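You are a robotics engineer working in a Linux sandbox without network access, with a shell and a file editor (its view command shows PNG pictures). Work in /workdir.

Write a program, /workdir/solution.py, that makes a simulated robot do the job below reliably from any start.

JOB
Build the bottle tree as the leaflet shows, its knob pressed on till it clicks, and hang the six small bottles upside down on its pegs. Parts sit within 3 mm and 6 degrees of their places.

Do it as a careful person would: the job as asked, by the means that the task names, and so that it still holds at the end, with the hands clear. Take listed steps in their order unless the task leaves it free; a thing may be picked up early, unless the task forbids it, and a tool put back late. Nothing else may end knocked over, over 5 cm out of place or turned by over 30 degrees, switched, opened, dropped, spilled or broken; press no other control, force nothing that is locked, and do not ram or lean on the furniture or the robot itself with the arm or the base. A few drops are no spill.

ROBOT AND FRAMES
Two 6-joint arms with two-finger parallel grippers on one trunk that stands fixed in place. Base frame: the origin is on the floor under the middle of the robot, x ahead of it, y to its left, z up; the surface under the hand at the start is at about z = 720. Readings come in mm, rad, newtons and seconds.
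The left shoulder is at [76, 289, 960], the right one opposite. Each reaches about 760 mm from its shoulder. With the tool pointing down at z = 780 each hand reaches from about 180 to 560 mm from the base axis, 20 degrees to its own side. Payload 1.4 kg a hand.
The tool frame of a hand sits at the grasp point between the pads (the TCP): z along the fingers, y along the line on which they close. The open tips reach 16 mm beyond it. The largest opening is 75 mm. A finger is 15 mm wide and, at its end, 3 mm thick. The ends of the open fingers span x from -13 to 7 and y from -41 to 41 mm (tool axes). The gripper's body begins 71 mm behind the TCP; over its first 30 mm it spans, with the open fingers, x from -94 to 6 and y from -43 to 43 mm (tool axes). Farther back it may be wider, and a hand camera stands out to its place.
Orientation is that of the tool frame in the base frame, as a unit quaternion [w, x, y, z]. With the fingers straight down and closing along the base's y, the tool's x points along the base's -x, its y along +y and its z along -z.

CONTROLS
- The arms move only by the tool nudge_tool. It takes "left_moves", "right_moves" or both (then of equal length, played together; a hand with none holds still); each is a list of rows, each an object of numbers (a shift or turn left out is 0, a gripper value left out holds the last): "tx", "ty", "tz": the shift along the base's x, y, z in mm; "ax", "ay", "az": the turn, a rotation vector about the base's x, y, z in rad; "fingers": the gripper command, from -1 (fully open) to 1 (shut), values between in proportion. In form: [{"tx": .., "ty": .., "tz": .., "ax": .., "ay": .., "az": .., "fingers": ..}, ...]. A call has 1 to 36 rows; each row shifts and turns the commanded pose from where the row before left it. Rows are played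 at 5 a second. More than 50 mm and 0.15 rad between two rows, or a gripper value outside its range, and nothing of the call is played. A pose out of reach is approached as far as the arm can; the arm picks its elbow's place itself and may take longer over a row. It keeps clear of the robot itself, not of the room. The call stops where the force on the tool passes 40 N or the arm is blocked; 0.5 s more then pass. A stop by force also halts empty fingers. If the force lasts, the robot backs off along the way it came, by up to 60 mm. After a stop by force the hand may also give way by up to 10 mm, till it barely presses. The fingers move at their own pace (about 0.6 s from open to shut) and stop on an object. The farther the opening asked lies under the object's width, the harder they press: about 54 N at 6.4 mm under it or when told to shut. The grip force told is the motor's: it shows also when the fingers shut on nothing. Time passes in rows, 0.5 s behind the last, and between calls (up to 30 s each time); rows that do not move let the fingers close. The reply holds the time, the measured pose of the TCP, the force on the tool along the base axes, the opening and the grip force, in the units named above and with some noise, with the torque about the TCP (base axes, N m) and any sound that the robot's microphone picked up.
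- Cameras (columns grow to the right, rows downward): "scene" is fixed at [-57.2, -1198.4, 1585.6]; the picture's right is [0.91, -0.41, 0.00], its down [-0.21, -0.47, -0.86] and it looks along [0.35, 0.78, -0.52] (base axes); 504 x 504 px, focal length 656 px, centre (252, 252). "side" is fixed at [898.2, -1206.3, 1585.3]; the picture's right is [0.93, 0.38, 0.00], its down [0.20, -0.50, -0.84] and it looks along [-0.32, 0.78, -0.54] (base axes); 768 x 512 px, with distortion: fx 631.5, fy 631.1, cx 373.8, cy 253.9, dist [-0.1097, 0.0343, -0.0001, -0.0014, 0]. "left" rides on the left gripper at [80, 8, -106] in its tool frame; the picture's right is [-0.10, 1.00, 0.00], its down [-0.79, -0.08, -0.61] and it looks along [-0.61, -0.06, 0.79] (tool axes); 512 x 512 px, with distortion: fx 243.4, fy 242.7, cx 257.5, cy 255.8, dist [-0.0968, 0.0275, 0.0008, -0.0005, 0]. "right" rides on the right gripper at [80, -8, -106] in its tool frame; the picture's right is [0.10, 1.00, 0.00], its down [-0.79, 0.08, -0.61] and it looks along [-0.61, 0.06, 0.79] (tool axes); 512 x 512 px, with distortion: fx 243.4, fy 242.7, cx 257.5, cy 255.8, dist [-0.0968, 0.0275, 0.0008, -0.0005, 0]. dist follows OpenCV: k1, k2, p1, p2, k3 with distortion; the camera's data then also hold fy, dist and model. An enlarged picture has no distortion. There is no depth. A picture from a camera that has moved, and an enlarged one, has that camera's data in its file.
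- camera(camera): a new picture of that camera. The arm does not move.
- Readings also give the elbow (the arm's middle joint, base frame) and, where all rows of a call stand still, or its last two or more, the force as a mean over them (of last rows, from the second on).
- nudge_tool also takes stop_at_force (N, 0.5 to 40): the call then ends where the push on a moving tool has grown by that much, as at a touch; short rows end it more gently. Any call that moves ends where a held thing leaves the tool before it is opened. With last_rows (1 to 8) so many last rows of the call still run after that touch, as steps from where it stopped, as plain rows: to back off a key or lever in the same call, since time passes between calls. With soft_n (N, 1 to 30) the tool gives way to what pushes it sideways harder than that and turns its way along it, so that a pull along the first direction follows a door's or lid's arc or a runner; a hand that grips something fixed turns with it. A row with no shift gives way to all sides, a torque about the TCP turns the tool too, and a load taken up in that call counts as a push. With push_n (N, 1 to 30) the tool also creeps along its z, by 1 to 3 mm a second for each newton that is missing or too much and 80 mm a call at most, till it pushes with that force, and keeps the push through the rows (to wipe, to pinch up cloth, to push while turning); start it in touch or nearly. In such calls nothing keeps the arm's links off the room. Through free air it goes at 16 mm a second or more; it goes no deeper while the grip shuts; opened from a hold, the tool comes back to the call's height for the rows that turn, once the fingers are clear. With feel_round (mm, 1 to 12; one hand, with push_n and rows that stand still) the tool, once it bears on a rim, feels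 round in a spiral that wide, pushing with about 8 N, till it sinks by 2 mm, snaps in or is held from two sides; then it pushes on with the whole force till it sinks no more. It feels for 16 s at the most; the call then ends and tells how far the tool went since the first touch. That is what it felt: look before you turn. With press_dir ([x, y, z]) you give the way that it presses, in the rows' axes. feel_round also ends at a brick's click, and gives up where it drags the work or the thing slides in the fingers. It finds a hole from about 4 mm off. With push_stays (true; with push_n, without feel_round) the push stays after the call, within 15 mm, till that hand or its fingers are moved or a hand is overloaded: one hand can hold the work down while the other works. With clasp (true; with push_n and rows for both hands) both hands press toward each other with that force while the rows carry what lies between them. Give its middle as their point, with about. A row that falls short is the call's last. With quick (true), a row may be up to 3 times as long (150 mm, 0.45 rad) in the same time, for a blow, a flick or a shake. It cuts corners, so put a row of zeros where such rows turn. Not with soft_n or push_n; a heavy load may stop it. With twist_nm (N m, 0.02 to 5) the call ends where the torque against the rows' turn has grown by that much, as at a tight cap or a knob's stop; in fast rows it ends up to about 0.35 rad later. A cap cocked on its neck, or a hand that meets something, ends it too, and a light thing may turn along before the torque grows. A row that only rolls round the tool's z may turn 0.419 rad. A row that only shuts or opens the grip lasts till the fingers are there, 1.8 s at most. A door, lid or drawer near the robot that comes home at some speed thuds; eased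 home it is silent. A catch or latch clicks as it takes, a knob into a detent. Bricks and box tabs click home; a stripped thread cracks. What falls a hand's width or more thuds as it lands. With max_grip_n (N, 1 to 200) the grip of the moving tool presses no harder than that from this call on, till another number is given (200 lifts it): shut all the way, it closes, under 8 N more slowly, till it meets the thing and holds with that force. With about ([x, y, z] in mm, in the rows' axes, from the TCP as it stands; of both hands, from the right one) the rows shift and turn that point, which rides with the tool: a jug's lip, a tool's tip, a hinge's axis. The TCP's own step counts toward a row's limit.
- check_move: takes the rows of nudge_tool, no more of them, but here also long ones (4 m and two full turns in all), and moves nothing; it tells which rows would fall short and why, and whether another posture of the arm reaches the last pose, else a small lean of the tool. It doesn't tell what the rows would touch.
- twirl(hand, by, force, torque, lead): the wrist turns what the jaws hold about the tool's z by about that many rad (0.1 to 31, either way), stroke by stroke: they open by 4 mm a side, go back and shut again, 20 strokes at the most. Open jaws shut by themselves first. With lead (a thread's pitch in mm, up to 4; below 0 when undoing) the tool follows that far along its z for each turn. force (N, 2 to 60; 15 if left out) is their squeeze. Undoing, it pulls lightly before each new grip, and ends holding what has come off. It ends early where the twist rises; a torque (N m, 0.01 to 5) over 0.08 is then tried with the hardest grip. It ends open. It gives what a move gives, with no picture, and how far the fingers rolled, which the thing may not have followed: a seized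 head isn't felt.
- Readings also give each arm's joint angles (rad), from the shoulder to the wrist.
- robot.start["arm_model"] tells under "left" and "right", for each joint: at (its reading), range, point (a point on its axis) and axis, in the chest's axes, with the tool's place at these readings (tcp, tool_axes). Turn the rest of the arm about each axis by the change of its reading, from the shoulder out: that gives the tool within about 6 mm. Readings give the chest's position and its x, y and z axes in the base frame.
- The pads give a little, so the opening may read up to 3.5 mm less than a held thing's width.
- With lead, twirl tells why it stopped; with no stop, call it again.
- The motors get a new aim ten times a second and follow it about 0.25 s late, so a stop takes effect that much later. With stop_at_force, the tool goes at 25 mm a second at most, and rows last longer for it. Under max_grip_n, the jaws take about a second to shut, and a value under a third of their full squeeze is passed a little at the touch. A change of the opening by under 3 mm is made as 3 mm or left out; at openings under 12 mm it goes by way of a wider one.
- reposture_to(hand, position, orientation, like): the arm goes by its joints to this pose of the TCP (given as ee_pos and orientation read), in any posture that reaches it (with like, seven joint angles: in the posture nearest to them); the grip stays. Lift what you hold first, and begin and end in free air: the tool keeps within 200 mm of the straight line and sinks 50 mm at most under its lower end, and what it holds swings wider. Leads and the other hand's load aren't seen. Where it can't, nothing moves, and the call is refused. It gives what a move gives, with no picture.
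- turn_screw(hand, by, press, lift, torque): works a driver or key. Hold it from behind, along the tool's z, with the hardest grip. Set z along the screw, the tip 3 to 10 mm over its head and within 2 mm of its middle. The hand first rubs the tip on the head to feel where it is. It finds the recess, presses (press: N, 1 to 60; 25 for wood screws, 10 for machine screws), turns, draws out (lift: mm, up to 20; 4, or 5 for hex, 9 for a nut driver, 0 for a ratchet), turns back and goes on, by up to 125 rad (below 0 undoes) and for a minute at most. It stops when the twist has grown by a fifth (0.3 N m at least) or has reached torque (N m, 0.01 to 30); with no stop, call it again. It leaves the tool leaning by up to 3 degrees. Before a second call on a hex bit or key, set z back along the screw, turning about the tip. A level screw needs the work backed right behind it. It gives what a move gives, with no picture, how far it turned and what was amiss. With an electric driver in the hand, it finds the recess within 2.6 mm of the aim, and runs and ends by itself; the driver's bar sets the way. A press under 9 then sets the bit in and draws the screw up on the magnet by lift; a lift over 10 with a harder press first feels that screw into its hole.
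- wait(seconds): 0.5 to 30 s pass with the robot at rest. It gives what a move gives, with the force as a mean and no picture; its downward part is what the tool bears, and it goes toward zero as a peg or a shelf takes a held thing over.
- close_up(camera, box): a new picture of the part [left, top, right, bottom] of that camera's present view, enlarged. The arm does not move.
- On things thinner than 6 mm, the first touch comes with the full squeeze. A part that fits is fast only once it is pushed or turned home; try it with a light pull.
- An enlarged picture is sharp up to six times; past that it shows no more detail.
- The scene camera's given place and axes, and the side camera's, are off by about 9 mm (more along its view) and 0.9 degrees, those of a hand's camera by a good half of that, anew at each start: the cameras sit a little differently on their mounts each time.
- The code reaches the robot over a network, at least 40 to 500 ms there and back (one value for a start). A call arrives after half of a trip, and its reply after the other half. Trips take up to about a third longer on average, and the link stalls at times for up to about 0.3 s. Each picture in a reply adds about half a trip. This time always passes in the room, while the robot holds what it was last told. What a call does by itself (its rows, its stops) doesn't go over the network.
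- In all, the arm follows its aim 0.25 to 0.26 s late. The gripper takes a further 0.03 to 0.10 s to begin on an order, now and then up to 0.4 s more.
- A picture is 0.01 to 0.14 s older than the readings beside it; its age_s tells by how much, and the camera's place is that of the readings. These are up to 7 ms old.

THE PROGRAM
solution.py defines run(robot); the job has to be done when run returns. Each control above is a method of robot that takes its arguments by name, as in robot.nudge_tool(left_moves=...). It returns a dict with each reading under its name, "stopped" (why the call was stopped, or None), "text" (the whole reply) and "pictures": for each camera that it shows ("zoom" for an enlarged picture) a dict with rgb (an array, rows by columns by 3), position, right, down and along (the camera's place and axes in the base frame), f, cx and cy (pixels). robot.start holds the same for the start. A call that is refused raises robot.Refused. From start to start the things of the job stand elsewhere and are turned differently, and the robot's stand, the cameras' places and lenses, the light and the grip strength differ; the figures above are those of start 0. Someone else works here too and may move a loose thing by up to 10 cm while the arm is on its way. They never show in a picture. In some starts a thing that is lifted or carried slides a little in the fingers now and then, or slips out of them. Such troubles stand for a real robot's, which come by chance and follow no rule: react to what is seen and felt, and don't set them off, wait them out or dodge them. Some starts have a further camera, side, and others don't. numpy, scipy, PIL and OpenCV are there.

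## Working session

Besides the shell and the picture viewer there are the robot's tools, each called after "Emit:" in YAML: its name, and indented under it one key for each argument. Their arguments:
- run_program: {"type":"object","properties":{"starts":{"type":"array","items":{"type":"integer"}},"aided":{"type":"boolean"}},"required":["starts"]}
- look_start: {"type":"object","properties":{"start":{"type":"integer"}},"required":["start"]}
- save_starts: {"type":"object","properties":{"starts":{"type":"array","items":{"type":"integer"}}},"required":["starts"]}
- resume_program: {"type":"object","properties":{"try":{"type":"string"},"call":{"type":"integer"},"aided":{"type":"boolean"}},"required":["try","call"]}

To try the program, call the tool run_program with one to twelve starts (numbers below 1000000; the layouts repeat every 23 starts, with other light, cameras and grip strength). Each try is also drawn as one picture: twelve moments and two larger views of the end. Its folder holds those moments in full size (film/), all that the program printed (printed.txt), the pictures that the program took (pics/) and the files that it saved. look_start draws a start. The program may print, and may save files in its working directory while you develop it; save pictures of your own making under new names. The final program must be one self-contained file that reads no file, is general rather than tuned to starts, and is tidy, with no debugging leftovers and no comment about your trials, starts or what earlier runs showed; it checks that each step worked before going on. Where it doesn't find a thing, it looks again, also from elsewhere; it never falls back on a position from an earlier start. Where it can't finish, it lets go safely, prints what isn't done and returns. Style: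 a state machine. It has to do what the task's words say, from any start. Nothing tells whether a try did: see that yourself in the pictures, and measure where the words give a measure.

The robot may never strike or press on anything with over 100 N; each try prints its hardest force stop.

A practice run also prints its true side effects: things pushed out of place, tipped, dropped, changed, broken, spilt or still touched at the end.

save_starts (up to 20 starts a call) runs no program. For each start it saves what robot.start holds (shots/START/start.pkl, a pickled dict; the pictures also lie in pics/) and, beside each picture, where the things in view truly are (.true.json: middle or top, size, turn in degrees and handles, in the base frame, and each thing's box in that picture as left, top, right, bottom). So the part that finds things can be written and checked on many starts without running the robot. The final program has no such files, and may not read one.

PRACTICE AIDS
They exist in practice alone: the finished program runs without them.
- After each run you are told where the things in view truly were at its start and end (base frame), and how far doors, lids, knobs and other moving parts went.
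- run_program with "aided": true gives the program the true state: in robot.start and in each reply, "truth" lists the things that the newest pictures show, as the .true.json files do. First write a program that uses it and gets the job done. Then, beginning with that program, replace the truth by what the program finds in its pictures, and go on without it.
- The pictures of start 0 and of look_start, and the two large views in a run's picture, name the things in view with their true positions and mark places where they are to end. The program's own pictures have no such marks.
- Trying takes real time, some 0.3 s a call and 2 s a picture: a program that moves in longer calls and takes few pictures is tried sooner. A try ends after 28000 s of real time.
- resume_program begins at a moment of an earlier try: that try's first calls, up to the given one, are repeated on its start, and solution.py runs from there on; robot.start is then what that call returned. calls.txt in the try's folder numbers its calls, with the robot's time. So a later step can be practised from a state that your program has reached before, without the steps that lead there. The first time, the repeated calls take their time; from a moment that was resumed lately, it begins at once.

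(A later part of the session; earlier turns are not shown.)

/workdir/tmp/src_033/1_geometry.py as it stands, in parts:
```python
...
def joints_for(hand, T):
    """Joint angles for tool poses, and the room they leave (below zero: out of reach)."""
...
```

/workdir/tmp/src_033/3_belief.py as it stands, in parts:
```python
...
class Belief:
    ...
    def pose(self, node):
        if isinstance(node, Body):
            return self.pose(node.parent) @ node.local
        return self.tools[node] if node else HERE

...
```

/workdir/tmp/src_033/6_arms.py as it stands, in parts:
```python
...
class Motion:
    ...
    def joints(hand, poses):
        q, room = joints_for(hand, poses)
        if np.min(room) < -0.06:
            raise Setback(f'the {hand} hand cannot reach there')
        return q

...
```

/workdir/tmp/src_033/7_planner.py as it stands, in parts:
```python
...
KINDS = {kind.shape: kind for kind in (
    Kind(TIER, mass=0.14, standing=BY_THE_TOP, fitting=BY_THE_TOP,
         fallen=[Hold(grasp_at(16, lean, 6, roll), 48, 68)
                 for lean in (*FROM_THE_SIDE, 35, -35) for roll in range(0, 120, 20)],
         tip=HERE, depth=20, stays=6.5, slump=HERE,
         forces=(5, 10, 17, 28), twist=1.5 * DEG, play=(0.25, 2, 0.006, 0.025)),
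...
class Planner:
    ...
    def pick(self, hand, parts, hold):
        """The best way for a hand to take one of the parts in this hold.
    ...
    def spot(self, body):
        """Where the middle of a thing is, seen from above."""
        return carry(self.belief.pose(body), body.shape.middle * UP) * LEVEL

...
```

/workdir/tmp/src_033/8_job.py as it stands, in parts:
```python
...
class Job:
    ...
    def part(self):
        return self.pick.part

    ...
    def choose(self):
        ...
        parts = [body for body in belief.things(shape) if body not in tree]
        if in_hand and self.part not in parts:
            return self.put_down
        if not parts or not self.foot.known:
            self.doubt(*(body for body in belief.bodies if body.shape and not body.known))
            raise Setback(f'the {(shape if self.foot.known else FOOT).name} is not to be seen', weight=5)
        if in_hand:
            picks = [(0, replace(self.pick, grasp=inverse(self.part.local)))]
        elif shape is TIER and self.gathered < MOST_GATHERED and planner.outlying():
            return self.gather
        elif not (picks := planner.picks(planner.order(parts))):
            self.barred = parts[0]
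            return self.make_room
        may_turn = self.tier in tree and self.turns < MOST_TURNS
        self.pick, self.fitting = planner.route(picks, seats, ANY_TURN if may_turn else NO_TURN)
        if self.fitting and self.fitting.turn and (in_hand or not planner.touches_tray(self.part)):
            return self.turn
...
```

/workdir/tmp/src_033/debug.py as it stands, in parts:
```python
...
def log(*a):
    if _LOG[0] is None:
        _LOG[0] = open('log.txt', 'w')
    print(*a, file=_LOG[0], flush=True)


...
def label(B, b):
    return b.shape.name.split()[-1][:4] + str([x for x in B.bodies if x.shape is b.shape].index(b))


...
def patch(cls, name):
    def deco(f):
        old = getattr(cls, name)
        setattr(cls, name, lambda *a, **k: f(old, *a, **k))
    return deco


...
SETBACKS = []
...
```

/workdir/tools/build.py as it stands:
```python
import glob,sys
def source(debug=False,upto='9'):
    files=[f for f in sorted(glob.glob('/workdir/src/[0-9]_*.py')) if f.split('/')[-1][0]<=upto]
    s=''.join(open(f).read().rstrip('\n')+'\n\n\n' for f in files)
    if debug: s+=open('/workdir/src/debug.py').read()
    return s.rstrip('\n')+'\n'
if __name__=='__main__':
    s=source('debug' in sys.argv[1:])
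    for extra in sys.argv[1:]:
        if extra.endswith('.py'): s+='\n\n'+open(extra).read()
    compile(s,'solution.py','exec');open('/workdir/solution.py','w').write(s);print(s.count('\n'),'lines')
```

View /workdir/runs/034_start404/pics/000_side.png

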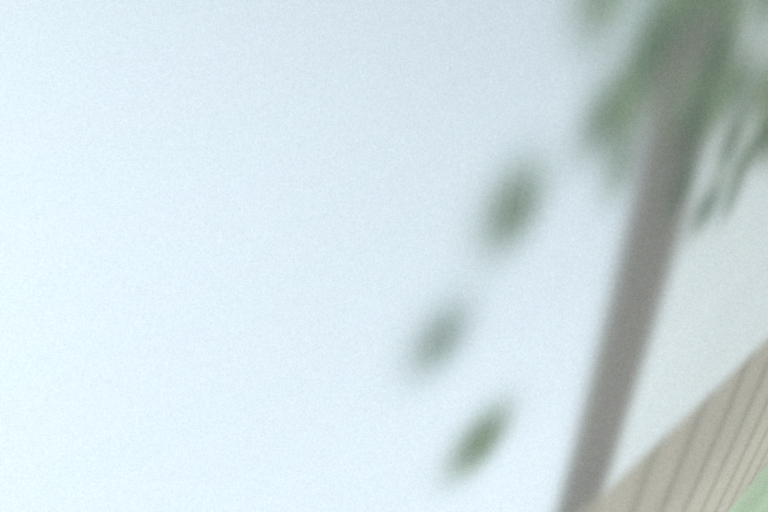

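```bash
cd /workdir && cat src/debug.py | sed -n 1,291p
```

```text
# ------------------------------------------------------------------------ development only
import os, pickle, time, traceback, sys
np.set_printoptions(precision=1, suppress=True, linewidth=200)
_G = globals()
_LOG = [None]
OVERLAYS = True
RESUME = None
STOP_AT = None


def log(*a):
    if _LOG[0] is None:
        _LOG[0] = open('log.txt', 'w')
    print(*a, file=_LOG[0], flush=True)


def _named():
    names = {k: v for k, v in _G.items() if isinstance(v, (type, Shape))}
    for s, k in KINDS.items():
        names['kind:' + s.name] = k
        for use in ('fallen', 'fitting', 'standing'):
            for i, hold in enumerate(getattr(k, use)):
                names[f'hold:{s.name}:{use}:{i}'] = hold
    return names


def save_job(job, path):
    ids = {id(v): k for k, v in _named().items()}
    ids[id(job.arms.robot)] = 'robot'

    class P(pickle.Pickler):
        def persistent_id(self, o):
            return ids.get(id(o))
    with open(path, 'wb') as f:
        P(f, 4).dump(job)


def load_job(path, robot):
    names = {**_named(), 'robot': robot}

    class U(pickle.Unpickler):
        def persistent_load(self, k):
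            return names[k]
    job = U(open(path, 'rb')).load()
    B = job.belief
    if len(B.errors['left']) == 24:
        for k, h in enumerate(SIDE):
            at = 26 * k + 18
            B.errors[h] = np.insert(B.errors[h], [18, 18], 0)
            B.cov = np.insert(np.insert(B.cov, [at, at], 0, 0), [at, at], 0, 1)
            B.slots[h] = slice(26 * k, 26 * k + 26)
        for b in B.bodies:
            b.slot = slice(b.slot.start + 4, b.slot.stop + 4)
        B.visit(B.postures)
    return job



Arm.droop_here, Job.unchecked, Job.barred = np.zeros(6), False, None
Planner.failed, Planner.came_by = [], {hand: np.zeros((0, 6)) for hand in SIDE}
STANDARD = ('t:', 'left', 'right', 'chest', 'truth')


class Tap:
    def __init__(self, robot, first=0):
        self._r, self.start, self.Refused, self.n = robot, robot.start, robot.Refused, first
        self.replies, self.truth, self.last = {0: robot.start}, {}, robot.start

    def __getattr__(self, name):
        f = getattr(self._r, name)

        def call(**kw):
            self.n += 1
            try:
                reply = f(**kw)
            except self.Refused as e:
                log(f'  #{self.n} {name} REFUSED {e}')
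                self.replies[self.n] = ('refused', str(e))
                raise
            self.replies[self.n] = {**reply, 'call': (name, kw), 'pictures': {
                k: {a: b for a, b in p.items() if a != 'rgb'} for k, p in reply.get('pictures', {}).items()}}
            if 'left_ee_pos' in reply:
                self.last = reply
                hands = [h for h in SIDE if h + '_moves' in kw or kw.get('hand') == h] or list(SIDE)
                extra = [l[:170] for l in reply['text'].split('\n') if l.strip() and not l.startswith(STANDARD)]
                log(f'  #{self.n} t{reply["t"]:.0f} {name[:5]}', *[
                    f'{h[0]}{len(kw.get(h + "_moves", ()))} p{np.array(reply[h + "_ee_pos"])} F{np.array(reply[h + "_wrist_force"])}'
                    f' w{reply[h + "_gripper_width"]} g{reply[h + "_grip_force"]}' for h in hands], *extra)
            elif reply.get('truth'):
                self.truth = reply['truth']
            return reply
        return call


def overlay(eyes, view, k=1.0, bodies=None):
    B = eyes.belief
    saved = dict(B.__dict__)
    B.cov, B.errors = B.cov.copy(), {h: e.copy() for h, e in B.errors.items()}
    B.terms, B.joints, B.tools = {}, {}, {}
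    _DEPTH[0] += 1
    B.visit(view.postures)
    _DEPTH[0] -= 1
    im = cv2.resize(np.ascontiguousarray(view.rgb[..., ::-1]), None, fx=k, fy=k, interpolation=cv2.INTER_CUBIC)
    for b in bodies or B.things():
        o = Outline(view, b.shape, B.relation(eyes.cameras[view.camera], b)[0], eyes.blockers(view, b))
        for p, pl in zip(o.pixels, o.plain):
            cv2.circle(im, tuple(int(v) for v in ((p + .5) * k - .5) * 16), 11, (0, 255, 255) if pl else (255, 255, 0), -1, cv2.LINE_AA, 4)
    B.__dict__.update(saved)
    return im


def label(B, b):
    return b.shape.name.split()[-1][:4] + str([x for x in B.bodies if x.shape is b.shape].index(b))


TRUE_NAMES = {'bottle tree foot': FOOT, 'upper tier': TIER, 'top knob': KNOB, 'peg holder': HOLDER,
              'small sauce bottle': BOTTLE, 'draining peg': PEG}


def truth_error(tap, B, b):
    c = carry(B.pose(b), b.shape.middle * UP)
    near = [t for t in tap.truth or () if TRUE_NAMES.get(t['name']) is b.shape]
    if not near:
        return ''
    e = min((c - t['centre'] for t in near), key=norm)
    return 'e(%.0f,%.0f,%.0f)' % tuple(e)


def patch(cls, name):
    def deco(f):
        old = getattr(cls, name)
        setattr(cls, name, lambda *a, **k: f(old, *a, **k))
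    return deco


@patch(Eyes, 'observe')
def _observe(old, self, view, bodies, *a, **k):
    B = self.belief
    before = {b: B.pose(b) for b in bodies}
    result = old(self, view, bodies, *a, **k)
    if view is not None and (len(bodies) > 1 or not view.lens.any() and view.focal[0] != self.wide[view.camera].focal[0]):
        n = self.robot.n
        log(f'  #{n} look {view.camera} f{view.focal[0]:.0f}', *[
            f'{label(B, b)}:q{f.quality:.2f}' + (f's{f.surprise:.0f}' if f.surprise > 8 else '')
            + (f'd{d:.0f}' if (d := norm(carry(B.pose(b), b.shape.middle) - carry(before[b], b.shape.middle))) > 1.5 else '')
            + (truth_error(self.robot, B, b) if b.parent in SIDE or b.shape is FOOT else '')
            for b, f in result.items()])
        if OVERLAYS:
            os.makedirs('ov', exist_ok=True)
            cv2.imwrite(f'ov/{n:03d}.jpg', overlay(self, view, bodies=bodies), [cv2.IMWRITE_JPEG_QUALITY, 92])
    return result


@patch(Eyes, 'find')
def _find(old, self, body, *a, **k):
    ok = old(self, body, *a, **k)
    T = self.belief.pose(body)
    log('  find', label(self.belief, body), ok, T[:3, 3], 'yaw %.0f up %.2f' % (yaw_of(T) / DEG, T[2, 2]))
    return ok


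@patch(Motion, 'trim')
def _trim(old, self, hand, goal, frame, *a, **k):
    def miss():
        return step_of_pose(inverse(goal) @ self.belief.pose(hand) @ frame) * [1, 1, 1, 1 / DEG, 1 / DEG, 1 / DEG]
    before = miss()
    result = old(self, hand, goal, frame, *a, **k)
    log('  trim', before, '->', miss())
    return result


@patch(Job, 'miss')
def _miss(old, self):
    m = old(self)
    text = str(m * [1, 1, 1, 1 / DEG, 1 / DEG, 1 / DEG])
    if text != _G.get('_last_miss'):
        effect = self.belief.doubt(self.fitting.seat.owner, self.part)
        to_tip = adjoint(inverse(self.fitting.seat.kind.tip))
        log('  miss', text, 'sd', np.sqrt(np.diag(to_tip @ effect @ to_tip.T))[:3])
    _G['_last_miss'] = text
    return m


@patch(Motion, 'press')
def _press(old, self, hand, poses, frame, force):
    log(f'  press F{norm(force):.1f} rows {len(poses)} twist {np.ptp(step_of_pose(inverse(poses[-1] @ frame) @ poses @ frame)[:, 5]) / DEG:.0f}')
    return old(self, hand, poses, frame, force)


@patch(Eyes, 'confirm')
def _confirm(old, self, body, views, *a):
    ok = old(self, body, views, *a)
    log('  confirm', label(self.belief, body), ok)
    return ok


@patch(Setback, '__init__')
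def _setback(old, self, text, **k):
    old(self, text, **k)
    log('  !! SETBACK', text)
    SETBACKS.append(text)


SETBACKS = []


def run(robot):
    tap, t0 = Tap(robot, RESUME[1] if RESUME else 0), time.process_time()
    if RESUME:
        job = load_job(f'/workdir/runs/{RESUME[0]}/snap/{RESUME[1]:03d}.pkl', tap)
        state = getattr(job, job.debug_state)
    else:
        job = Job(tap)
        state = job.begin
    os.makedirs('snap', exist_ok=True)
    names, _JOB[0] = [], job
    try:
        while state:
            job.debug_state = state.__name__
            if not os.path.exists(f'snap/{tap.n:03d}.pkl'):
                save_job(job, f'snap/{tap.n:03d}.pkl')
            what = ''
            if getattr(job, 'pick', None) and state.__name__ in ('fetch', 'approach'):
                what = f'{job.pick.hand} {label(job.belief, job.pick.part)}'
            log(f'== {state.__name__} @{tap.n} t{tap.last["t"]:.0f} cpu{time.process_time() - t0:.0f}', what)
            names.append(state.__name__)
            if STOP_AT and STOP_AT(job, names):
                break
            state = job.step(state) if hasattr(job, 'step') else state()
    except Exception:
        log(traceback.format_exc())
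        print('ERROR', traceback.format_exc()[-400:])
    finally:
        pickle.dump(tap.replies, open('replies.pkl', 'wb'))
        print(f'calls {tap.n} t {tap.last["t"]:.0f} cpu {time.process_time() - t0:.0f}', {n: names.count(n) for n in ('survey', 'turn', 'fetch', 'enter', 'regrip', 'put_down', 'check')},
              [text[:44] for text in SETBACKS[:22] if not text.endswith(": drop")])
        pickle.dump(_OPS, open('ops.pkl', 'wb'))


_OPS, _DEPTH, _LAST, _JOB = [], [0], {}, [None]


def _hook(name):
    old = getattr(Belief, name)

    def f(B, *a):
        J = _JOB[0]
        if not J:
            return old(B, *a)
        if not _DEPTH[0]:
            refs = [B.bodies.index(x) if isinstance(x, Body) else x for x in a]
            if not _OPS:
                _OPS.append(({h: (x.q, x.sense, x.opening, x.load) for h, x in B.postures.items()},
                             [(b.shape and b.shape.name, b.local, B.cov[b.slot, b.slot].copy(), b.parent) for b in B.bodies], list(J.eyes.cameras)))
            for i, local in _LAST.items():
                if B.bodies[i].local is not local:
                    _OPS.append(('set', i, inverse(local) @ B.bodies[i].local))
            if name == 'visit':
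                if any(not (np.array_equal(x.q, B.postures[h].q) and np.array_equal(x.sense, B.postures[h].sense) and x.load == B.postures[h].load) for h, x in a[0].items()):
                    _OPS.append(('visit', {h: (x.q, x.sense, x.opening, x.load) for h, x in a[0].items()}))
            elif name == 'put':
                _OPS.append((name, *refs, B.pose(J.holder)))
            elif name == 'fuse':
                _OPS.append((name, *refs, *[np.zeros(6)] * (len(a) == 4), J.arms.robot.n, J.debug_state))
            else:
                _OPS.append((name, *refs))
        _DEPTH[0] += 1
        try:
            return old(B, *a)
        finally:
            _DEPTH[0] -= 1
            if not _DEPTH[0]:
                _LAST.update({i: b.local for i, b in enumerate(B.bodies)})
    setattr(Belief, name, f)


for _n in 'visit fuse loosen rattle attach put slacken'.split():
    if hasattr(Belief, _n):
        _hook(_n)


@patch(Job, 'step')
def _step(old, self, state):
    def watched():
        try:
            return state()
        except (ValueError, IndexError):
            log(traceback.format_exc())
            print('CAUGHT', traceback.format_exc()[-300:])
            raise
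    return old(self, watched)
```

View /workdir/runs/034_start404/pics/000_scene.png

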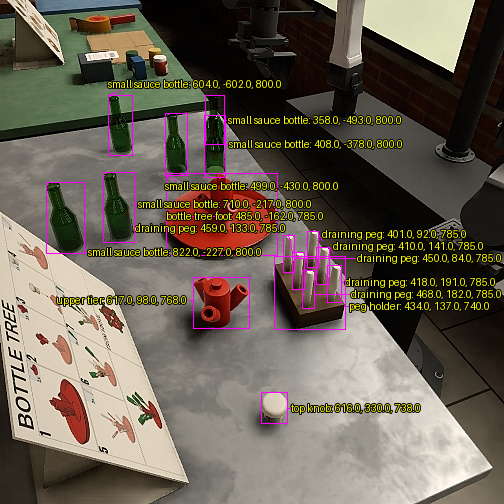

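```bash
cd /workdir && cat > exp/g.py <<'E'
def STOP_AT(job, names):
    return len(SETBACKS) >= 12 or (names[-1] == 'fetch' and job.pick.part is job.tier)
@patch(Planner, 'outlying')
def _outlying(old, self):
    r = old(self)
    log('  outlying', [(label(self.belief, b), self.spot(b)[:2]) for b in r], 'err', self.belief.errors['right'][:6] * 1000)
    return r
@patch(Job, 'take')
def _take(old, self, pick):
    k = KINDS[pick.part.shape]
    T = self.belief.pose(pick.part) @ pick.grasp
    log('  take', k.standing.index(pick.hold) if pick.hold in k.standing else None, T[:3, 3], 'room %.2f' % joints_for(pick.hand, T)[1])
    try:
        return old(self, pick)
    finally:
        T = self.belief.pose(pick.part) @ pick.grasp
        log('  took', T[:3, 3], 'room %.2f' % joints_for(pick.hand, T)[1], 'tool', self.belief.pose(pick.hand)[:3, 3], 'q', self.belief.joints[pick.hand] * 100, 'read', self.arms[pick.hand].q * 100)
E
python tools/build.py debug exp/g.py
```

```text
3010 lines
```

Emit:
run_program:
  starts: [404,335,358,381,427,450,473,496]

```text
start 404: the program ran to its end; ended at 103 s after 61 calls; force stops 0; side effects: none; picture: runs/035_start404/film.png
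truly, at the start (base frame, mm): bottle tree foot middle [485.0, -162.0, 785.0], turned -171.0 degrees; upper tier middle [617.0, 98.0, 768.0], turned -162.0 degrees; draining peg middle [418.0, 191.0, 785.0], turned -100.0 degrees; small sauce bottle middle [408.0, -378.0, 800.0], turned 136.0 degrees; draining peg middle [468.0, 182.0, 785.0], turned -100.0 degrees; small sauce bottle middle [358.0, -493.0, 800.0], turned -159.0 degrees; draining peg middle [410.0, 141.0, 785.0], turned -100.0 degrees; small sauce bottle middle [604.0, -602.0, 800.0], turned 40.0 degrees; draining peg middle [459.0, 133.0, 785.0], turned -100.0 degrees; small sauce bottle middle [499.0, -430.0, 800.0], turned 41.0 degrees; draining peg middle [401.0, 92.0, 785.0], turned -100.0 degrees; small sauce bottle middle [710.0, -217.0, 800.0], turned -147.0 degrees; draining peg middle [450.0, 84.0, 785.0], turned -100.0 degrees; small sauce bottle middle [822.0, -227.0, 800.0], turned 79.0 degrees; top knob middle [616.0, 330.0, 738.0], turned 44.0 degrees; peg holder middle [434.0, 137.0, 740.0], turned -100.0 degrees
truly, at the end (base frame, mm): bottle tree foot middle [485.0, -162.0, 785.0], turned -171.0 degrees; upper tier middle [617.0, 98.0, 768.0], turned -162.0 degrees; draining peg middle [418.0, 191.0, 785.0], turned -100.0 degrees; small sauce bottle middle [408.0, -378.0, 800.0], turned 136.0 degrees; draining peg middle [468.0, 182.0, 785.0], turned -100.0 degrees; small sauce bottle middle [358.0, -493.0, 800.0], turned -159.0 degrees; draining peg middle [410.0, 141.0, 785.0], turned -100.0 degrees; small sauce bottle middle [604.0, -602.0, 800.0], turned 40.0 degrees; draining peg middle [459.0, 133.0, 785.0], turned -100.0 degrees; small sauce bottle middle [499.0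, -430.0, 800.0], turned 41.0 degrees; draining peg middle [401.0, 92.0, 785.0], turned -100.0 degrees; small sauce bottle middle [509.0, -530.0, 800.0], turned -147.0 degrees; draining peg middle [450.0, 84.0, 785.0], turned -100.0 degrees; small sauce bottle middle [822.0, -227.0, 800.0], turned 79.0 degrees; top knob middle [616.0, 330.0, 738.0], turned 44.0 degrees; peg holder middle [434.0, 137.0, 740.0], turned -100.0 degrees
calls 61 t 103 cpu 22 {'survey': 1, 'turn': 0, 'fetch': 5, 'enter': 0, 'regrip': 0, 'put_down': 1, 'check': 0} ['the right hand cannot reach there', 'the right hand cannot reach there', 'the right hand cannot reach there']

start 335: the program ran to its end; ended at 111 s after 58 calls; force stops 0; side effects: none; picture: runs/035_start335/film.png
truly, at the start (base frame, mm): bottle tree foot middle [485.0, -162.0, 785.0], turned -171.0 degrees; upper tier middle [617.0, 98.0, 768.0], turned -162.0 degrees; draining peg middle [418.0, 191.0, 785.0], turned -100.0 degrees; small sauce bottle middle [408.0, -378.0, 800.0], turned 136.0 degrees; draining peg middle [468.0, 182.0, 785.0], turned -100.0 degrees; small sauce bottle middle [358.0, -493.0, 800.0], turned -159.0 degrees; draining peg middle [410.0, 141.0, 785.0], turned -100.0 degrees; small sauce bottle middle [604.0, -602.0, 800.0], turned 40.0 degrees; draining peg middle [459.0, 133.0, 785.0], turned -100.0 degrees; small sauce bottle middle [499.0, -430.0, 800.0], turned 41.0 degrees; draining peg middle [401.0, 92.0, 785.0], turned -100.0 degrees; small sauce bottle middle [710.0, -217.0, 800.0], turned -147.0 degrees; draining peg middle [450.0, 84.0, 785.0], turned -100.0 degrees; small sauce bottle middle [822.0, -227.0, 800.0], turned 79.0 degrees; top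 knob middle [616.0, 330.0, 738.0], turned 44.0 degrees; peg holder middle [434.0, 137.0, 740.0], turned -100.0 degrees
truly, at the end (base frame, mm): bottle tree foot middle [485.0, -162.0, 785.0], turned -171.0 degrees; upper tier middle [617.0, 98.0, 768.0], turned -162.0 degrees; draining peg middle [418.0, 191.0, 785.0], turned -100.0 degrees; small sauce bottle middle [408.0, -378.0, 800.0], turned 136.0 degrees; draining peg middle [468.0, 182.0, 785.0], turned -100.0 degrees; small sauce bottle middle [358.0, -493.0, 800.0], turned -159.0 degrees; draining peg middle [410.0, 141.0, 785.0], turned -100.0 degrees; small sauce bottle middle [604.0, -602.0, 800.0], turned 40.0 degrees; draining peg middle [459.0, 133.0, 785.0], turned -100.0 degrees; small sauce bottle middle [499.0, -430.0, 800.0], turned 41.0 degrees; draining peg middle [401.0, 92.0, 785.0], turned -100.0 degrees; small sauce bottle middle [516.0, -529.0, 800.0], turned 168.0 degrees; draining peg middle [450.0, 84.0, 785.0], turned -100.0 degrees; small sauce bottle middle [404.0, 336.0, 800.0], turned 137.0 degrees; top knob middle [616.0, 330.0, 738.0], turned 44.0 degrees; peg holder middle [434.0, 137.0, 740.0], turned -100.0 degrees
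calls 58 t 110 cpu 16 {'survey': 1, 'turn': 0, 'fetch': 4, 'enter': 0, 'regrip': 0, 'put_down': 2, 'check': 0} ['the right hand cannot reach there']

start 358: the program ran to its end; ended at 99 s after 66 calls; force stops 0; side effects: none; picture: runs/035_start358/film.png
truly, at the start (base frame, mm): bottle tree foot middle [485.0, -162.0, 785.0], turned -171.0 degrees; upper tier middle [617.0, 98.0, 768.0], turned -162.0 degrees; draining peg middle [418.0, 191.0, 785.0], turned -100.0 degrees; small sauce bottle middle [408.0, -378.0, 800.0], turned 136.0 degrees; draining peg middle [468.0, 182.0, 785.0], turned -100.0 degrees; small sauce bottle middle [358.0, -493.0, 800.0], turned -159.0 degrees; draining peg middle [410.0, 141.0, 785.0], turned -100.0 degrees; small sauce bottle middle [604.0, -602.0, 800.0], turned 40.0 degrees; draining peg middle [459.0, 133.0, 785.0], turned -100.0 degrees; small sauce bottle middle [499.0, -430.0, 800.0], turned 41.0 degrees; draining peg middle [401.0, 92.0, 785.0], turned -100.0 degrees; small sauce bottle middle [710.0, -217.0, 800.0], turned -147.0 degrees; draining peg middle [450.0, 84.0, 785.0], turned -100.0 degrees; small sauce bottle middle [822.0, -227.0, 800.0], turned 79.0 degrees; top knob middle [616.0, 330.0, 738.0], turned 44.0 degrees; peg holder middle [434.0, 137.0, 740.0], turned -100.0 degrees
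truly, at the end (base frame, mm): bottle tree foot middle [485.0, -162.0, 785.0], turned -171.0 degrees; upper tier middle [617.0, 98.0, 768.0], turned -162.0 degrees; draining peg middle [418.0, 191.0, 785.0], turned -100.0 degrees; small sauce bottle middle [408.0, -378.0, 800.0], turned 136.0 degrees; draining peg middle [468.0, 182.0, 785.0], turned -100.0 degrees; small sauce bottle middle [358.0, -493.0, 800.0], turned -159.0 degrees; draining peg middle [410.0, 141.0, 785.0], turned -100.0 degrees; small sauce bottle middle [604.0, -602.0, 800.0], turned 40.0 degrees; draining peg middle [459.0, 133.0, 785.0], turned -100.0 degrees; small sauce bottle middle [499.0, -430.0, 800.0], turned 41.0 degrees; draining peg middle [401.0, 92.0, 785.0], turned -100.0 degrees; small sauce bottle middle [511.0, -533.0, 800.0], turned -148.0 degrees; draining peg middle [450.0, 84.0, 785.0], turned -100.0 degrees; small sauce bottle middle [822.0, -227.0, 800.0], turned 79.0 degrees; top knob middle [616.0, 330.0, 738.0], turned 44.0 degrees; peg holder middle [434.0, 137.0, 740.0], turned -100.0 degrees
calls 66 t 99 cpu 17 {'survey': 1, 'turn': 0, 'fetch': 5, 'enter': 0, 'regrip': 0, 'put_down': 1, 'check': 0} ['the right hand cannot reach there', 'the right hand cannot reach there', 'the right hand cannot reach there']

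start 381: the program ran to its end; ended at 88 s after 60 calls; force stops 0; side effects: none; picture: runs/035_start381/film.png
truly, at the start (base frame, mm): bottle tree foot middle [485.0, -162.0, 785.0], turned -171.0 degrees; upper tier middle [617.0, 98.0, 768.0], turned -162.0 degrees; draining peg middle [418.0, 191.0, 785.0], turned -100.0 degrees; small sauce bottle middle [408.0, -378.0, 800.0], turned 136.0 degrees; draining peg middle [468.0, 182.0, 785.0], turned -100.0 degrees; small sauce bottle middle [358.0, -493.0, 800.0], turned -159.0 degrees; draining peg middle [410.0, 141.0, 785.0], turned -100.0 degrees; small sauce bottle middle [604.0, -602.0, 800.0], turned 40.0 degrees; draining peg middle [459.0, 133.0, 785.0], turned -100.0 degrees; small sauce bottle middle [499.0, -430.0, 800.0], turned 41.0 degrees; draining peg middle [401.0, 92.0, 785.0], turned -100.0 degrees; small sauce bottle middle [710.0, -217.0, 800.0], turned -147.0 degrees; draining peg middle [450.0, 84.0, 785.0], turned -100.0 degrees; small sauce bottle middle [822.0, -227.0, 800.0], turned 79.0 degrees; top knob middle [616.0, 330.0, 738.0], turned 44.0 degrees; peg holder middle [434.0, 137.0, 740.0], turned -100.0 degrees
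truly, at the end (base frame, mm): bottle tree foot middle [485.0, -162.0, 785.0], turned -171.0 degrees; upper tier middle [617.0, 98.0, 768.0], turned -162.0 degrees; draining peg middle [418.0, 191.0, 785.0], turned -100.0 degrees; small sauce bottle middle [408.0, -378.0, 800.0], turned 136.0 degrees; draining peg middle [468.0, 182.0, 785.0], turned -100.0 degrees; small sauce bottle middle [358.0, -493.0, 800.0], turned -159.0 degrees; draining peg middle [410.0, 141.0, 785.0], turned -100.0 degrees; small sauce bottle middle [604.0, -602.0, 800.0], turned 40.0 degrees; draining peg middle [459.0, 133.0, 785.0], turned -100.0 degrees; small sauce bottle middle [499.0, -430.0, 800.0], turned 41.0 degrees; draining peg middle [401.0, 92.0, 785.0], turned -100.0 degrees; small sauce bottle middle [511.0, -533.0, 800.0], turned -148.0 degrees; draining peg middle [450.0, 84.0, 785.0], turned -100.0 degrees; small sauce bottle middle [822.0, -227.0, 800.0], turned 79.0 degrees; top knob middle [616.0, 330.0, 738.0], turned 44.0 degrees; peg holder middle [434.0, 137.0, 740.0], turned -100.0 degrees
calls 60 t 88 cpu 17 {'survey': 1, 'turn': 0, 'fetch': 5, 'enter': 0, 'regrip': 0, 'put_down': 1, 'check': 0} ['the right hand cannot reach there', 'the right hand cannot reach there', 'the right hand cannot reach there']

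start 427: the program ran to its end; ended at 96 s after 63 calls; force stops 0; side effects: none; picture: runs/035_start427/film.png
truly, at the start (base frame, mm): bottle tree foot middle [485.0, -162.0, 785.0], turned -171.0 degrees; upper tier middle [617.0, 98.0, 768.0], turned -162.0 degrees; draining peg middle [418.0, 191.0, 785.0], turned -100.0 degrees; small sauce bottle middle [408.0, -378.0, 800.0], turned 136.0 degrees; draining peg middle [468.0, 182.0, 785.0], turned -100.0 degrees; small sauce bottle middle [358.0, -493.0, 800.0], turned -159.0 degrees; draining peg middle [410.0, 141.0, 785.0], turned -100.0 degrees; small sauce bottle middle [604.0, -602.0, 800.0], turned 40.0 degrees; draining peg middle [459.0, 133.0, 785.0], turned -100.0 degrees; small sauce bottle middle [499.0, -430.0, 800.0], turned 41.0 degrees; draining peg middle [401.0, 92.0, 785.0], turned -100.0 degrees; small sauce bottle middle [710.0, -217.0, 800.0], turned -147.0 degrees; draining peg middle [450.0, 84.0, 785.0], turned -100.0 degrees; small sauce bottle middle [822.0, -227.0, 800.0], turned 79.0 degrees; top knob middle [616.0, 330.0, 738.0], turned 44.0 degrees; peg holder middle [434.0, 137.0, 740.0], turned -100.0 degrees
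truly, at the end (base frame, mm): bottle tree foot middle [485.0, -162.0, 785.0], turned -171.0 degrees; upper tier middle [617.0, 98.0, 768.0], turned -162.0 degrees; draining peg middle [418.0, 191.0, 785.0], turned -100.0 degrees; small sauce bottle middle [408.0, -378.0, 800.0], turned 136.0 degrees; draining peg middle [468.0, 182.0, 785.0], turned -100.0 degrees; small sauce bottle middle [358.0, -493.0, 800.0], turned -159.0 degrees; draining peg middle [410.0, 141.0, 785.0], turned -100.0 degrees; small sauce bottle middle [604.0, -602.0, 800.0], turned 40.0 degrees; draining peg middle [459.0, 133.0, 785.0], turned -100.0 degrees; small sauce bottle middle [499.0, -430.0, 800.0], turned 41.0 degrees; draining peg middle [401.0, 92.0, 785.0], turned -100.0 degrees; small sauce bottle middle [517.0, -524.0, 800.0], turned -131.0 degrees; draining peg middle [450.0, 84.0, 785.0], turned -100.0 degrees; small sauce bottle middle [383.0, 336.0, 800.0], turned 140.0 degrees; top knob middle [616.0, 330.0, 738.0], turned 44.0 degrees; peg holder middle [434.0, 137.0, 740.0], turned -100.0 degrees
calls 63 t 95 cpu 19 {'survey': 1, 'turn': 0, 'fetch': 4, 'enter': 0, 'regrip': 0, 'put_down': 2, 'check': 0} ['the right hand cannot reach there']

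start 450: the program ran to its end; ended at 88 s after 65 calls; force stops 0; side effects: none; picture: runs/035_start450/film.png
truly, at the start (base frame, mm): bottle tree foot middle [485.0, -162.0, 785.0], turned -171.0 degrees; upper tier middle [617.0, 98.0, 768.0], turned -162.0 degrees; draining peg middle [418.0, 191.0, 785.0], turned -100.0 degrees; small sauce bottle middle [408.0, -378.0, 800.0], turned 136.0 degrees; draining peg middle [468.0, 182.0, 785.0], turned -100.0 degrees; small sauce bottle middle [358.0, -493.0, 800.0], turned -159.0 degrees; draining peg middle [410.0, 141.0, 785.0], turned -100.0 degrees; small sauce bottle middle [604.0, -602.0, 800.0], turned 40.0 degrees; draining peg middle [459.0, 133.0, 785.0], turned -100.0 degrees; small sauce bottle middle [499.0, -430.0, 800.0], turned 41.0 degrees; draining peg middle [401.0, 92.0, 785.0], turned -100.0 degrees; small sauce bottle middle [710.0, -217.0, 800.0], turned -147.0 degrees; draining peg middle [450.0, 84.0, 785.0], turned -100.0 degrees; small sauce bottle middle [822.0, -227.0, 800.0], turned 79.0 degrees; top knob middle [616.0, 330.0, 738.0], turned 44.0 degrees; peg holder middle [434.0, 137.0, 740.0], turned -100.0 degrees
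truly, at the end (base frame, mm): bottle tree foot middle [485.0, -162.0, 785.0], turned -171.0 degrees; upper tier middle [617.0, 98.0, 768.0], turned -162.0 degrees; draining peg middle [418.0, 191.0, 785.0], turned -100.0 degrees; small sauce bottle middle [408.0, -378.0, 800.0], turned 136.0 degrees; draining peg middle [468.0, 182.0, 785.0], turned -100.0 degrees; small sauce bottle middle [358.0, -493.0, 800.0], turned -159.0 degrees; draining peg middle [410.0, 141.0, 785.0], turned -100.0 degrees; small sauce bottle middle [604.0, -602.0, 800.0], turned 40.0 degrees; draining peg middle [459.0, 133.0, 785.0], turned -100.0 degrees; small sauce bottle middle [499.0, -430.0, 800.0], turned 41.0 degrees; draining peg middle [401.0, 92.0, 785.0], turned -100.0 degrees; small sauce bottle middle [513.0, -534.0, 800.0], turned -147.0 degrees; draining peg middle [450.0, 84.0, 785.0], turned -100.0 degrees; small sauce bottle middle [822.0, -227.0, 800.0], turned 79.0 degrees; top knob middle [616.0, 330.0, 738.0], turned 44.0 degrees; peg holder middle [434.0, 137.0, 740.0], turned -100.0 degrees
calls 65 t 88 cpu 17 {'survey': 1, 'turn': 0, 'fetch': 5, 'enter': 0, 'regrip': 0, 'put_down': 1, 'check': 0} ['the right hand cannot reach there', 'the right hand cannot reach there', 'the right hand cannot reach there']

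start 473: the program ran to its end; ended at 104 s after 63 calls; force stops 0; side effects: none; picture: runs/035_start473/film.png
truly, at the start (base frame, mm): bottle tree foot middle [485.0, -162.0, 785.0], turned -171.0 degrees; upper tier middle [617.0, 98.0, 768.0], turned -162.0 degrees; draining peg middle [418.0, 191.0, 785.0], turned -100.0 degrees; small sauce bottle middle [408.0, -378.0, 800.0], turned 136.0 degrees; draining peg middle [468.0, 182.0, 785.0], turned -100.0 degrees; small sauce bottle middle [358.0, -493.0, 800.0], turned -159.0 degrees; draining peg middle [410.0, 141.0, 785.0], turned -100.0 degrees; small sauce bottle middle [604.0, -602.0, 800.0], turned 40.0 degrees; draining peg middle [459.0, 133.0, 785.0], turned -100.0 degrees; small sauce bottle middle [499.0, -430.0, 800.0], turned 41.0 degrees; draining peg middle [401.0, 92.0, 785.0], turned -100.0 degrees; small sauce bottle middle [710.0, -217.0, 800.0], turned -147.0 degrees; draining peg middle [450.0, 84.0, 785.0], turned -100.0 degrees; small sauce bottle middle [822.0, -227.0, 800.0], turned 79.0 degrees; top knob middle [616.0, 330.0, 738.0], turned 44.0 degrees; peg holder middle [434.0, 137.0, 740.0], turned -100.0 degrees
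truly, at the end (base frame, mm): bottle tree foot middle [485.0, -162.0, 785.0], turned -171.0 degrees; upper tier middle [617.0, 98.0, 768.0], turned -162.0 degrees; draining peg middle [418.0, 191.0, 785.0], turned -100.0 degrees; small sauce bottle middle [408.0, -378.0, 800.0], turned 136.0 degrees; draining peg middle [468.0, 182.0, 785.0], turned -100.0 degrees; small sauce bottle middle [358.0, -493.0, 800.0], turned -159.0 degrees; draining peg middle [410.0, 141.0, 785.0], turned -100.0 degrees; small sauce bottle middle [604.0, -602.0, 800.0], turned 40.0 degrees; draining peg middle [459.0, 133.0, 785.0], turned -100.0 degrees; small sauce bottle middle [499.0, -430.0, 800.0], turned 41.0 degrees; draining peg middle [401.0, 92.0, 785.0], turned -100.0 degrees; small sauce bottle middle [511.0, -533.0, 800.0], turned -148.0 degrees; draining peg middle [450.0, 84.0, 785.0], turned -100.0 degrees; small sauce bottle middle [822.0, -227.0, 800.0], turned 79.0 degrees; top knob middle [616.0, 330.0, 738.0], turned 44.0 degrees; peg holder middle [434.0, 137.0, 740.0], turned -100.0 degrees
calls 63 t 103 cpu 17 {'survey': 1, 'turn': 0, 'fetch': 5, 'enter': 0, 'regrip': 0, 'put_down': 1, 'check': 0} ['the right hand cannot reach there', 'the right hand cannot reach there', 'the right hand cannot reach there']

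start 496: the program ran to its end; ended at 136 s after 130 calls; force stops 0; side effects: none; picture: runs/035_start496/film.png
truly, at the start (base frame, mm): bottle tree foot middle [485.0, -162.0, 785.0], turned -171.0 degrees; upper tier middle [617.0, 98.0, 768.0], turned -162.0 degrees; draining peg middle [418.0, 191.0, 785.0], turned -100.0 degrees; small sauce bottle middle [408.0, -378.0, 800.0], turned 136.0 degrees; draining peg middle [468.0, 182.0, 785.0], turned -100.0 degrees; small sauce bottle middle [358.0, -493.0, 800.0], turned -159.0 degrees; draining peg middle [410.0, 141.0, 785.0], turned -100.0 degrees; small sauce bottle middle [604.0, -602.0, 800.0], turned 40.0 degrees; draining peg middle [459.0, 133.0, 785.0], turned -100.0 degrees; small sauce bottle middle [499.0, -430.0, 800.0], turned 41.0 degrees; draining peg middle [401.0, 92.0, 785.0], turned -100.0 degrees; small sauce bottle middle [710.0, -217.0, 800.0], turned -147.0 degrees; draining peg middle [450.0, 84.0, 785.0], turned -100.0 degrees; small sauce bottle middle [822.0, -227.0, 800.0], turned 79.0 degrees; top knob middle [616.0, 330.0, 738.0], turned 44.0 degrees; peg holder middle [434.0, 137.0, 740.0], turned -100.0 degrees
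truly, at the end (base frame, mm): bottle tree foot middle [485.0, -162.0, 785.0], turned -171.0 degrees; upper tier middle [617.0, 98.0, 768.0], turned -162.0 degrees; draining peg middle [418.0, 191.0, 785.0], turned -100.0 degrees; small sauce bottle middle [408.0, -378.0, 800.0], turned 136.0 degrees; draining peg middle [468.0, 182.0, 785.0], turned -100.0 degrees; small sauce bottle middle [358.0, -493.0, 800.0], turned -159.0 degrees; draining peg middle [410.0, 141.0, 785.0], turned -100.0 degrees; small sauce bottle middle [604.0, -602.0, 800.0], turned 40.0 degrees; draining peg middle [459.0, 133.0, 785.0], turned -100.0 degrees; small sauce bottle middle [499.0, -430.0, 800.0], turned 41.0 degrees; draining peg middle [401.0, 92.0, 785.0], turned -100.0 degrees; small sauce bottle middle [710.0, -217.0, 800.0], turned -147.0 degrees; draining peg middle [450.0, 84.0, 785.0], turned -100.0 degrees; small sauce bottle middle [822.0, -227.0, 800.0], turned 79.0 degrees; top knob middle [616.0, 330.0, 738.0], turned 44.0 degrees; peg holder middle [434.0, 137.0, 740.0], turned -100.0 degrees
calls 130 t 132 cpu 32 {'survey': 5, 'turn': 0, 'fetch': 5, 'enter': 0, 'regrip': 0, 'put_down': 0, 'check': 0} ['the fingers missed the bottle', 'the fingers missed the bottle', 'the fingers missed the bottle', 'the bottle is not where it was']
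```

```bash
cd /workdir; for s in 404 335 358 381 427 450 473; do echo == $s; grep -E "outlying|  take|  took|SETBACK" runs/035_start$s/log.txt | cut -c1-200 | tail -n +5 | grep -v "^  outlying" ; grep outlying runs/035_start$s/log.txt | tail -1; done
```

```text
== 404
  take 4 [ 828.5 -211.8  852.6] room -0.25
  !! SETBACK the right hand cannot reach there
  took [ 829.5 -211.8  852.6] room -0.25 tool [ 812.8 -210.8  854.4] q [ 15.3 145.6 -92.7 -44.3 -16.4   1.1] read [ 13.8 146.7 -95.3 -36.1 -16.4  -3. ]
  take 5 [ 826.5 -211.9  863.5] room -0.25
  !! SETBACK the right hand cannot reach there
  took [ 826.4 -211.9  863.4] room -0.25 tool [ 809.1 -211.5  864.4] q [ 15.1 140.4 -81.7 -54.5 -15.2  -0.2] read [ 13.6 141.8 -84.4 -45.9 -15.   -4.6]
  take 4 [ 829.4 -211.9  852.6] room -0.25
  !! SETBACK the right hand cannot reach there
  took [ 829.3 -212.1  852.6] room -0.25 tool [ 812.5 -211.7  854.1] q [ 14.7 144.9 -91.1 -45.4 -14.1   1.3] read [ 13.2 146.2 -94.1 -36.6 -13.9  -2.9]
  outlying [('bott1', array([ 837.3, -211.9]))] err [ 13.1 -45.7  -2.  -91.3  -3.3  42.6]
== 335
  take 4 [ 823.8 -211.   852.4] room -0.25
  !! SETBACK the right hand cannot reach there
  took [ 823.9 -210.9  852.5] room -0.25 tool [ 808.8 -209.7  854.4] q [ 15.7 142.4 -86.1 -47.7 -17.2   1.1] read [ 13.9 145.5 -90.6 -39.6 -17.3  -3.3]
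  take 5 [ 820.9 -210.9  863.4] room 0.02
  took [ 820.9 -210.7  863.4] room 0.02 tool [ 820.2 -210.2  863.6] q [  14.9  150.8 -104.8  -39.9  -14.8    1.2] read [  13.1  153.5 -109.8  -31.4  -15.    -3.4]
  outlying [] err [ 19.6 -74.   20.5 -94.8  -1.6  47.3]
== 358
  take 4 [ 826.8 -206.5  852.5] room -0.25
  !! SETBACK the right hand cannot reach there
  took [ 827.1 -206.6  852.5] room -0.25 tool [ 811.1 -206.   855.2] q [ 16.  144.5 -89.5 -47.9 -16.3   1. ] read [ 13.8 146.1 -92.4 -40.  -16.3  -3.3]
  take 5 [ 824.1 -206.6  863.3] room -0.12
  !! SETBACK the right hand cannot reach there
  took [ 823.7 -206.7  863.3] room -0.10 tool [ 806.6 -205.5  864.1] q [ 16.6 139.8 -79.6 -57.  -18.1   0.3] read [ 14.3 141.3 -83.1 -48.7 -18.1  -4.1]
  take 4 [ 826.8 -206.7  852.5] room -0.25
  !! SETBACK the right hand cannot reach there
  took [ 826.7 -206.8  852.4] room -0.25 tool [ 809.1 -206.   855.1] q [ 16.5 143.3 -87.  -49.1 -18.7   0.9] read [ 14.2 145.2 -90.5 -40.4 -18.6  -3.7]
  outlying [('bott4', array([ 834.8, -206.7]))] err [ 20.1 -60.6   4.  -91.9  -3.1  47.2]
== 381
  take 4 [ 827.6 -209.5  852.6] room -0.25
  !! SETBACK the right hand cannot reach there
  took [ 828.3 -209.3  852.5] room -0.25 tool [ 810.1 -208.   853. ] q [ 15.8 144.1 -88.  -48.9 -16.8   0.7] read [ 13.9 145.5 -90.7 -40.6 -17.   -3.2]
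  take 5 [ 825.4 -209.3  863.4] room -0.20
  !! SETBACK the right hand cannot reach there
  took [ 824.9 -209.4  863.4] room -0.15 tool [ 808.  -208.1  865.1] q [ 15.9 140.1 -80.5 -56.3 -16.8   0.2] read [ 14.1 141.3 -83.7 -47.7 -16.9  -3.8]
  take 4 [ 828.  -209.4  852.5] room -0.25
  !! SETBACK the right hand cannot reach there
  took [ 827.9 -209.5  852.5] room -0.25 tool [ 810.2 -208.7  853.2] q [ 15.5 143.7 -88.1 -47.3 -15.5   0.8] read [ 13.6 145.2 -91.3 -38.5 -15.6  -3.1]
  outlying [('bott4', array([ 835.9, -209.4]))] err [ 16.2 -50.3   1.6 -93.4  -0.3  41.1]
== 427
  take 4 [ 827.8 -224.8  852.6] room -0.25
  !! SETBACK the right hand cannot reach there
  took [ 827.6 -224.9  852.6] room -0.25 tool [ 811.7 -223.9  854.4] q [ 13.  143.1 -86.6 -48.8 -13.7   1. ] read [ 13.1 145.1 -90.2 -40.  -13.7  -3.3]
  take 5 [ 824.6 -224.7  863.5] room -0.03
  took [ 824.2 -224.8  863.6] room -0.02 tool [ 824.  -225.8  862.7] q [  12.4  153.4 -108.9  -39.5  -12.8    0.9] read [  12.5  155.3 -113.   -30.2  -13.2   -3.4]
  outlying [] err [ -0.5 -58.4  17.  -95.3  -0.6  43.9]
== 450
  take 4 [ 826.8 -207.6  852.5] room -0.25
  !! SETBACK the right hand cannot reach there
  took [ 828.2 -207.2  852.5] room -0.25 tool [ 812.  -206.7  856.6] q [ 16.1 145.  -91.1 -46.6 -17.4   1.3] read [ 14.  146.2 -94.  -38.5 -18.1  -1.8]
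  take 5 [ 825.2 -207.2  863.3] room -0.22
  !! SETBACK the right hand cannot reach there
  took [ 824.9 -207.3  863.3] room -0.18 tool [ 808.5 -206.   863.8] q [ 16.  140.8 -81.6 -55.9 -16.1   0.7] read [ 13.9 141.9 -85.  -47.4 -16.6  -2.5]
  take 4 [ 827.9 -207.3  852.5] room -0.25
  !! SETBACK the right hand cannot reach there
  took [ 827.8 -207.3  852.5] room -0.25 tool [ 810.2 -206.9  855.1] q [ 15.8 143.6 -87.5 -48.9 -15.8   0.8] read [ 13.5 145.1 -90.8 -39.9 -16.3  -3. ]
  outlying [('bott3', array([ 835.9, -207.3]))] err [ 18.  -52.5   4.7 -94.6   3.2  34.5]
== 473
  take 4 [ 826.4 -204.8  852.5] room -0.25
  !! SETBACK the right hand cannot reach there
  took [ 826.5 -204.9  852.5] room -0.25 tool [ 810.  -204.5  853.9] q [ 16.9 144.7 -89.3 -48.1 -19.6   0.7] read [ 14.3 146.3 -92.3 -40.  -19.7  -3.3]
  take 5 [ 823.5 -204.8  863.3] room -0.11
  !! SETBACK the right hand cannot reach there
  took [ 823.4 -204.8  863.4] room -0.10 tool [ 805.1 -203.8  865.7] q [ 17.1 139.1 -77.6 -59.3 -19.5   0.4] read [ 14.6 140.4 -81.1 -50.8 -19.4  -4.1]
  take 4 [ 826.5 -204.7  852.5] room -0.25
  !! SETBACK the right hand cannot reach there
  took [ 826.6 -204.8  852.5] room -0.25 tool [ 810.  -204.   853.8] q [ 16.4 144.1 -89.2 -46.7 -17.1   1. ] read [ 13.9 145.8 -92.6 -37.8 -16.9  -3.4]
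  outlying [('bott4', array([ 834.5, -204.7]))] err [ 22.7 -54.   -1.5 -88.1  -2.4  44.3]
```

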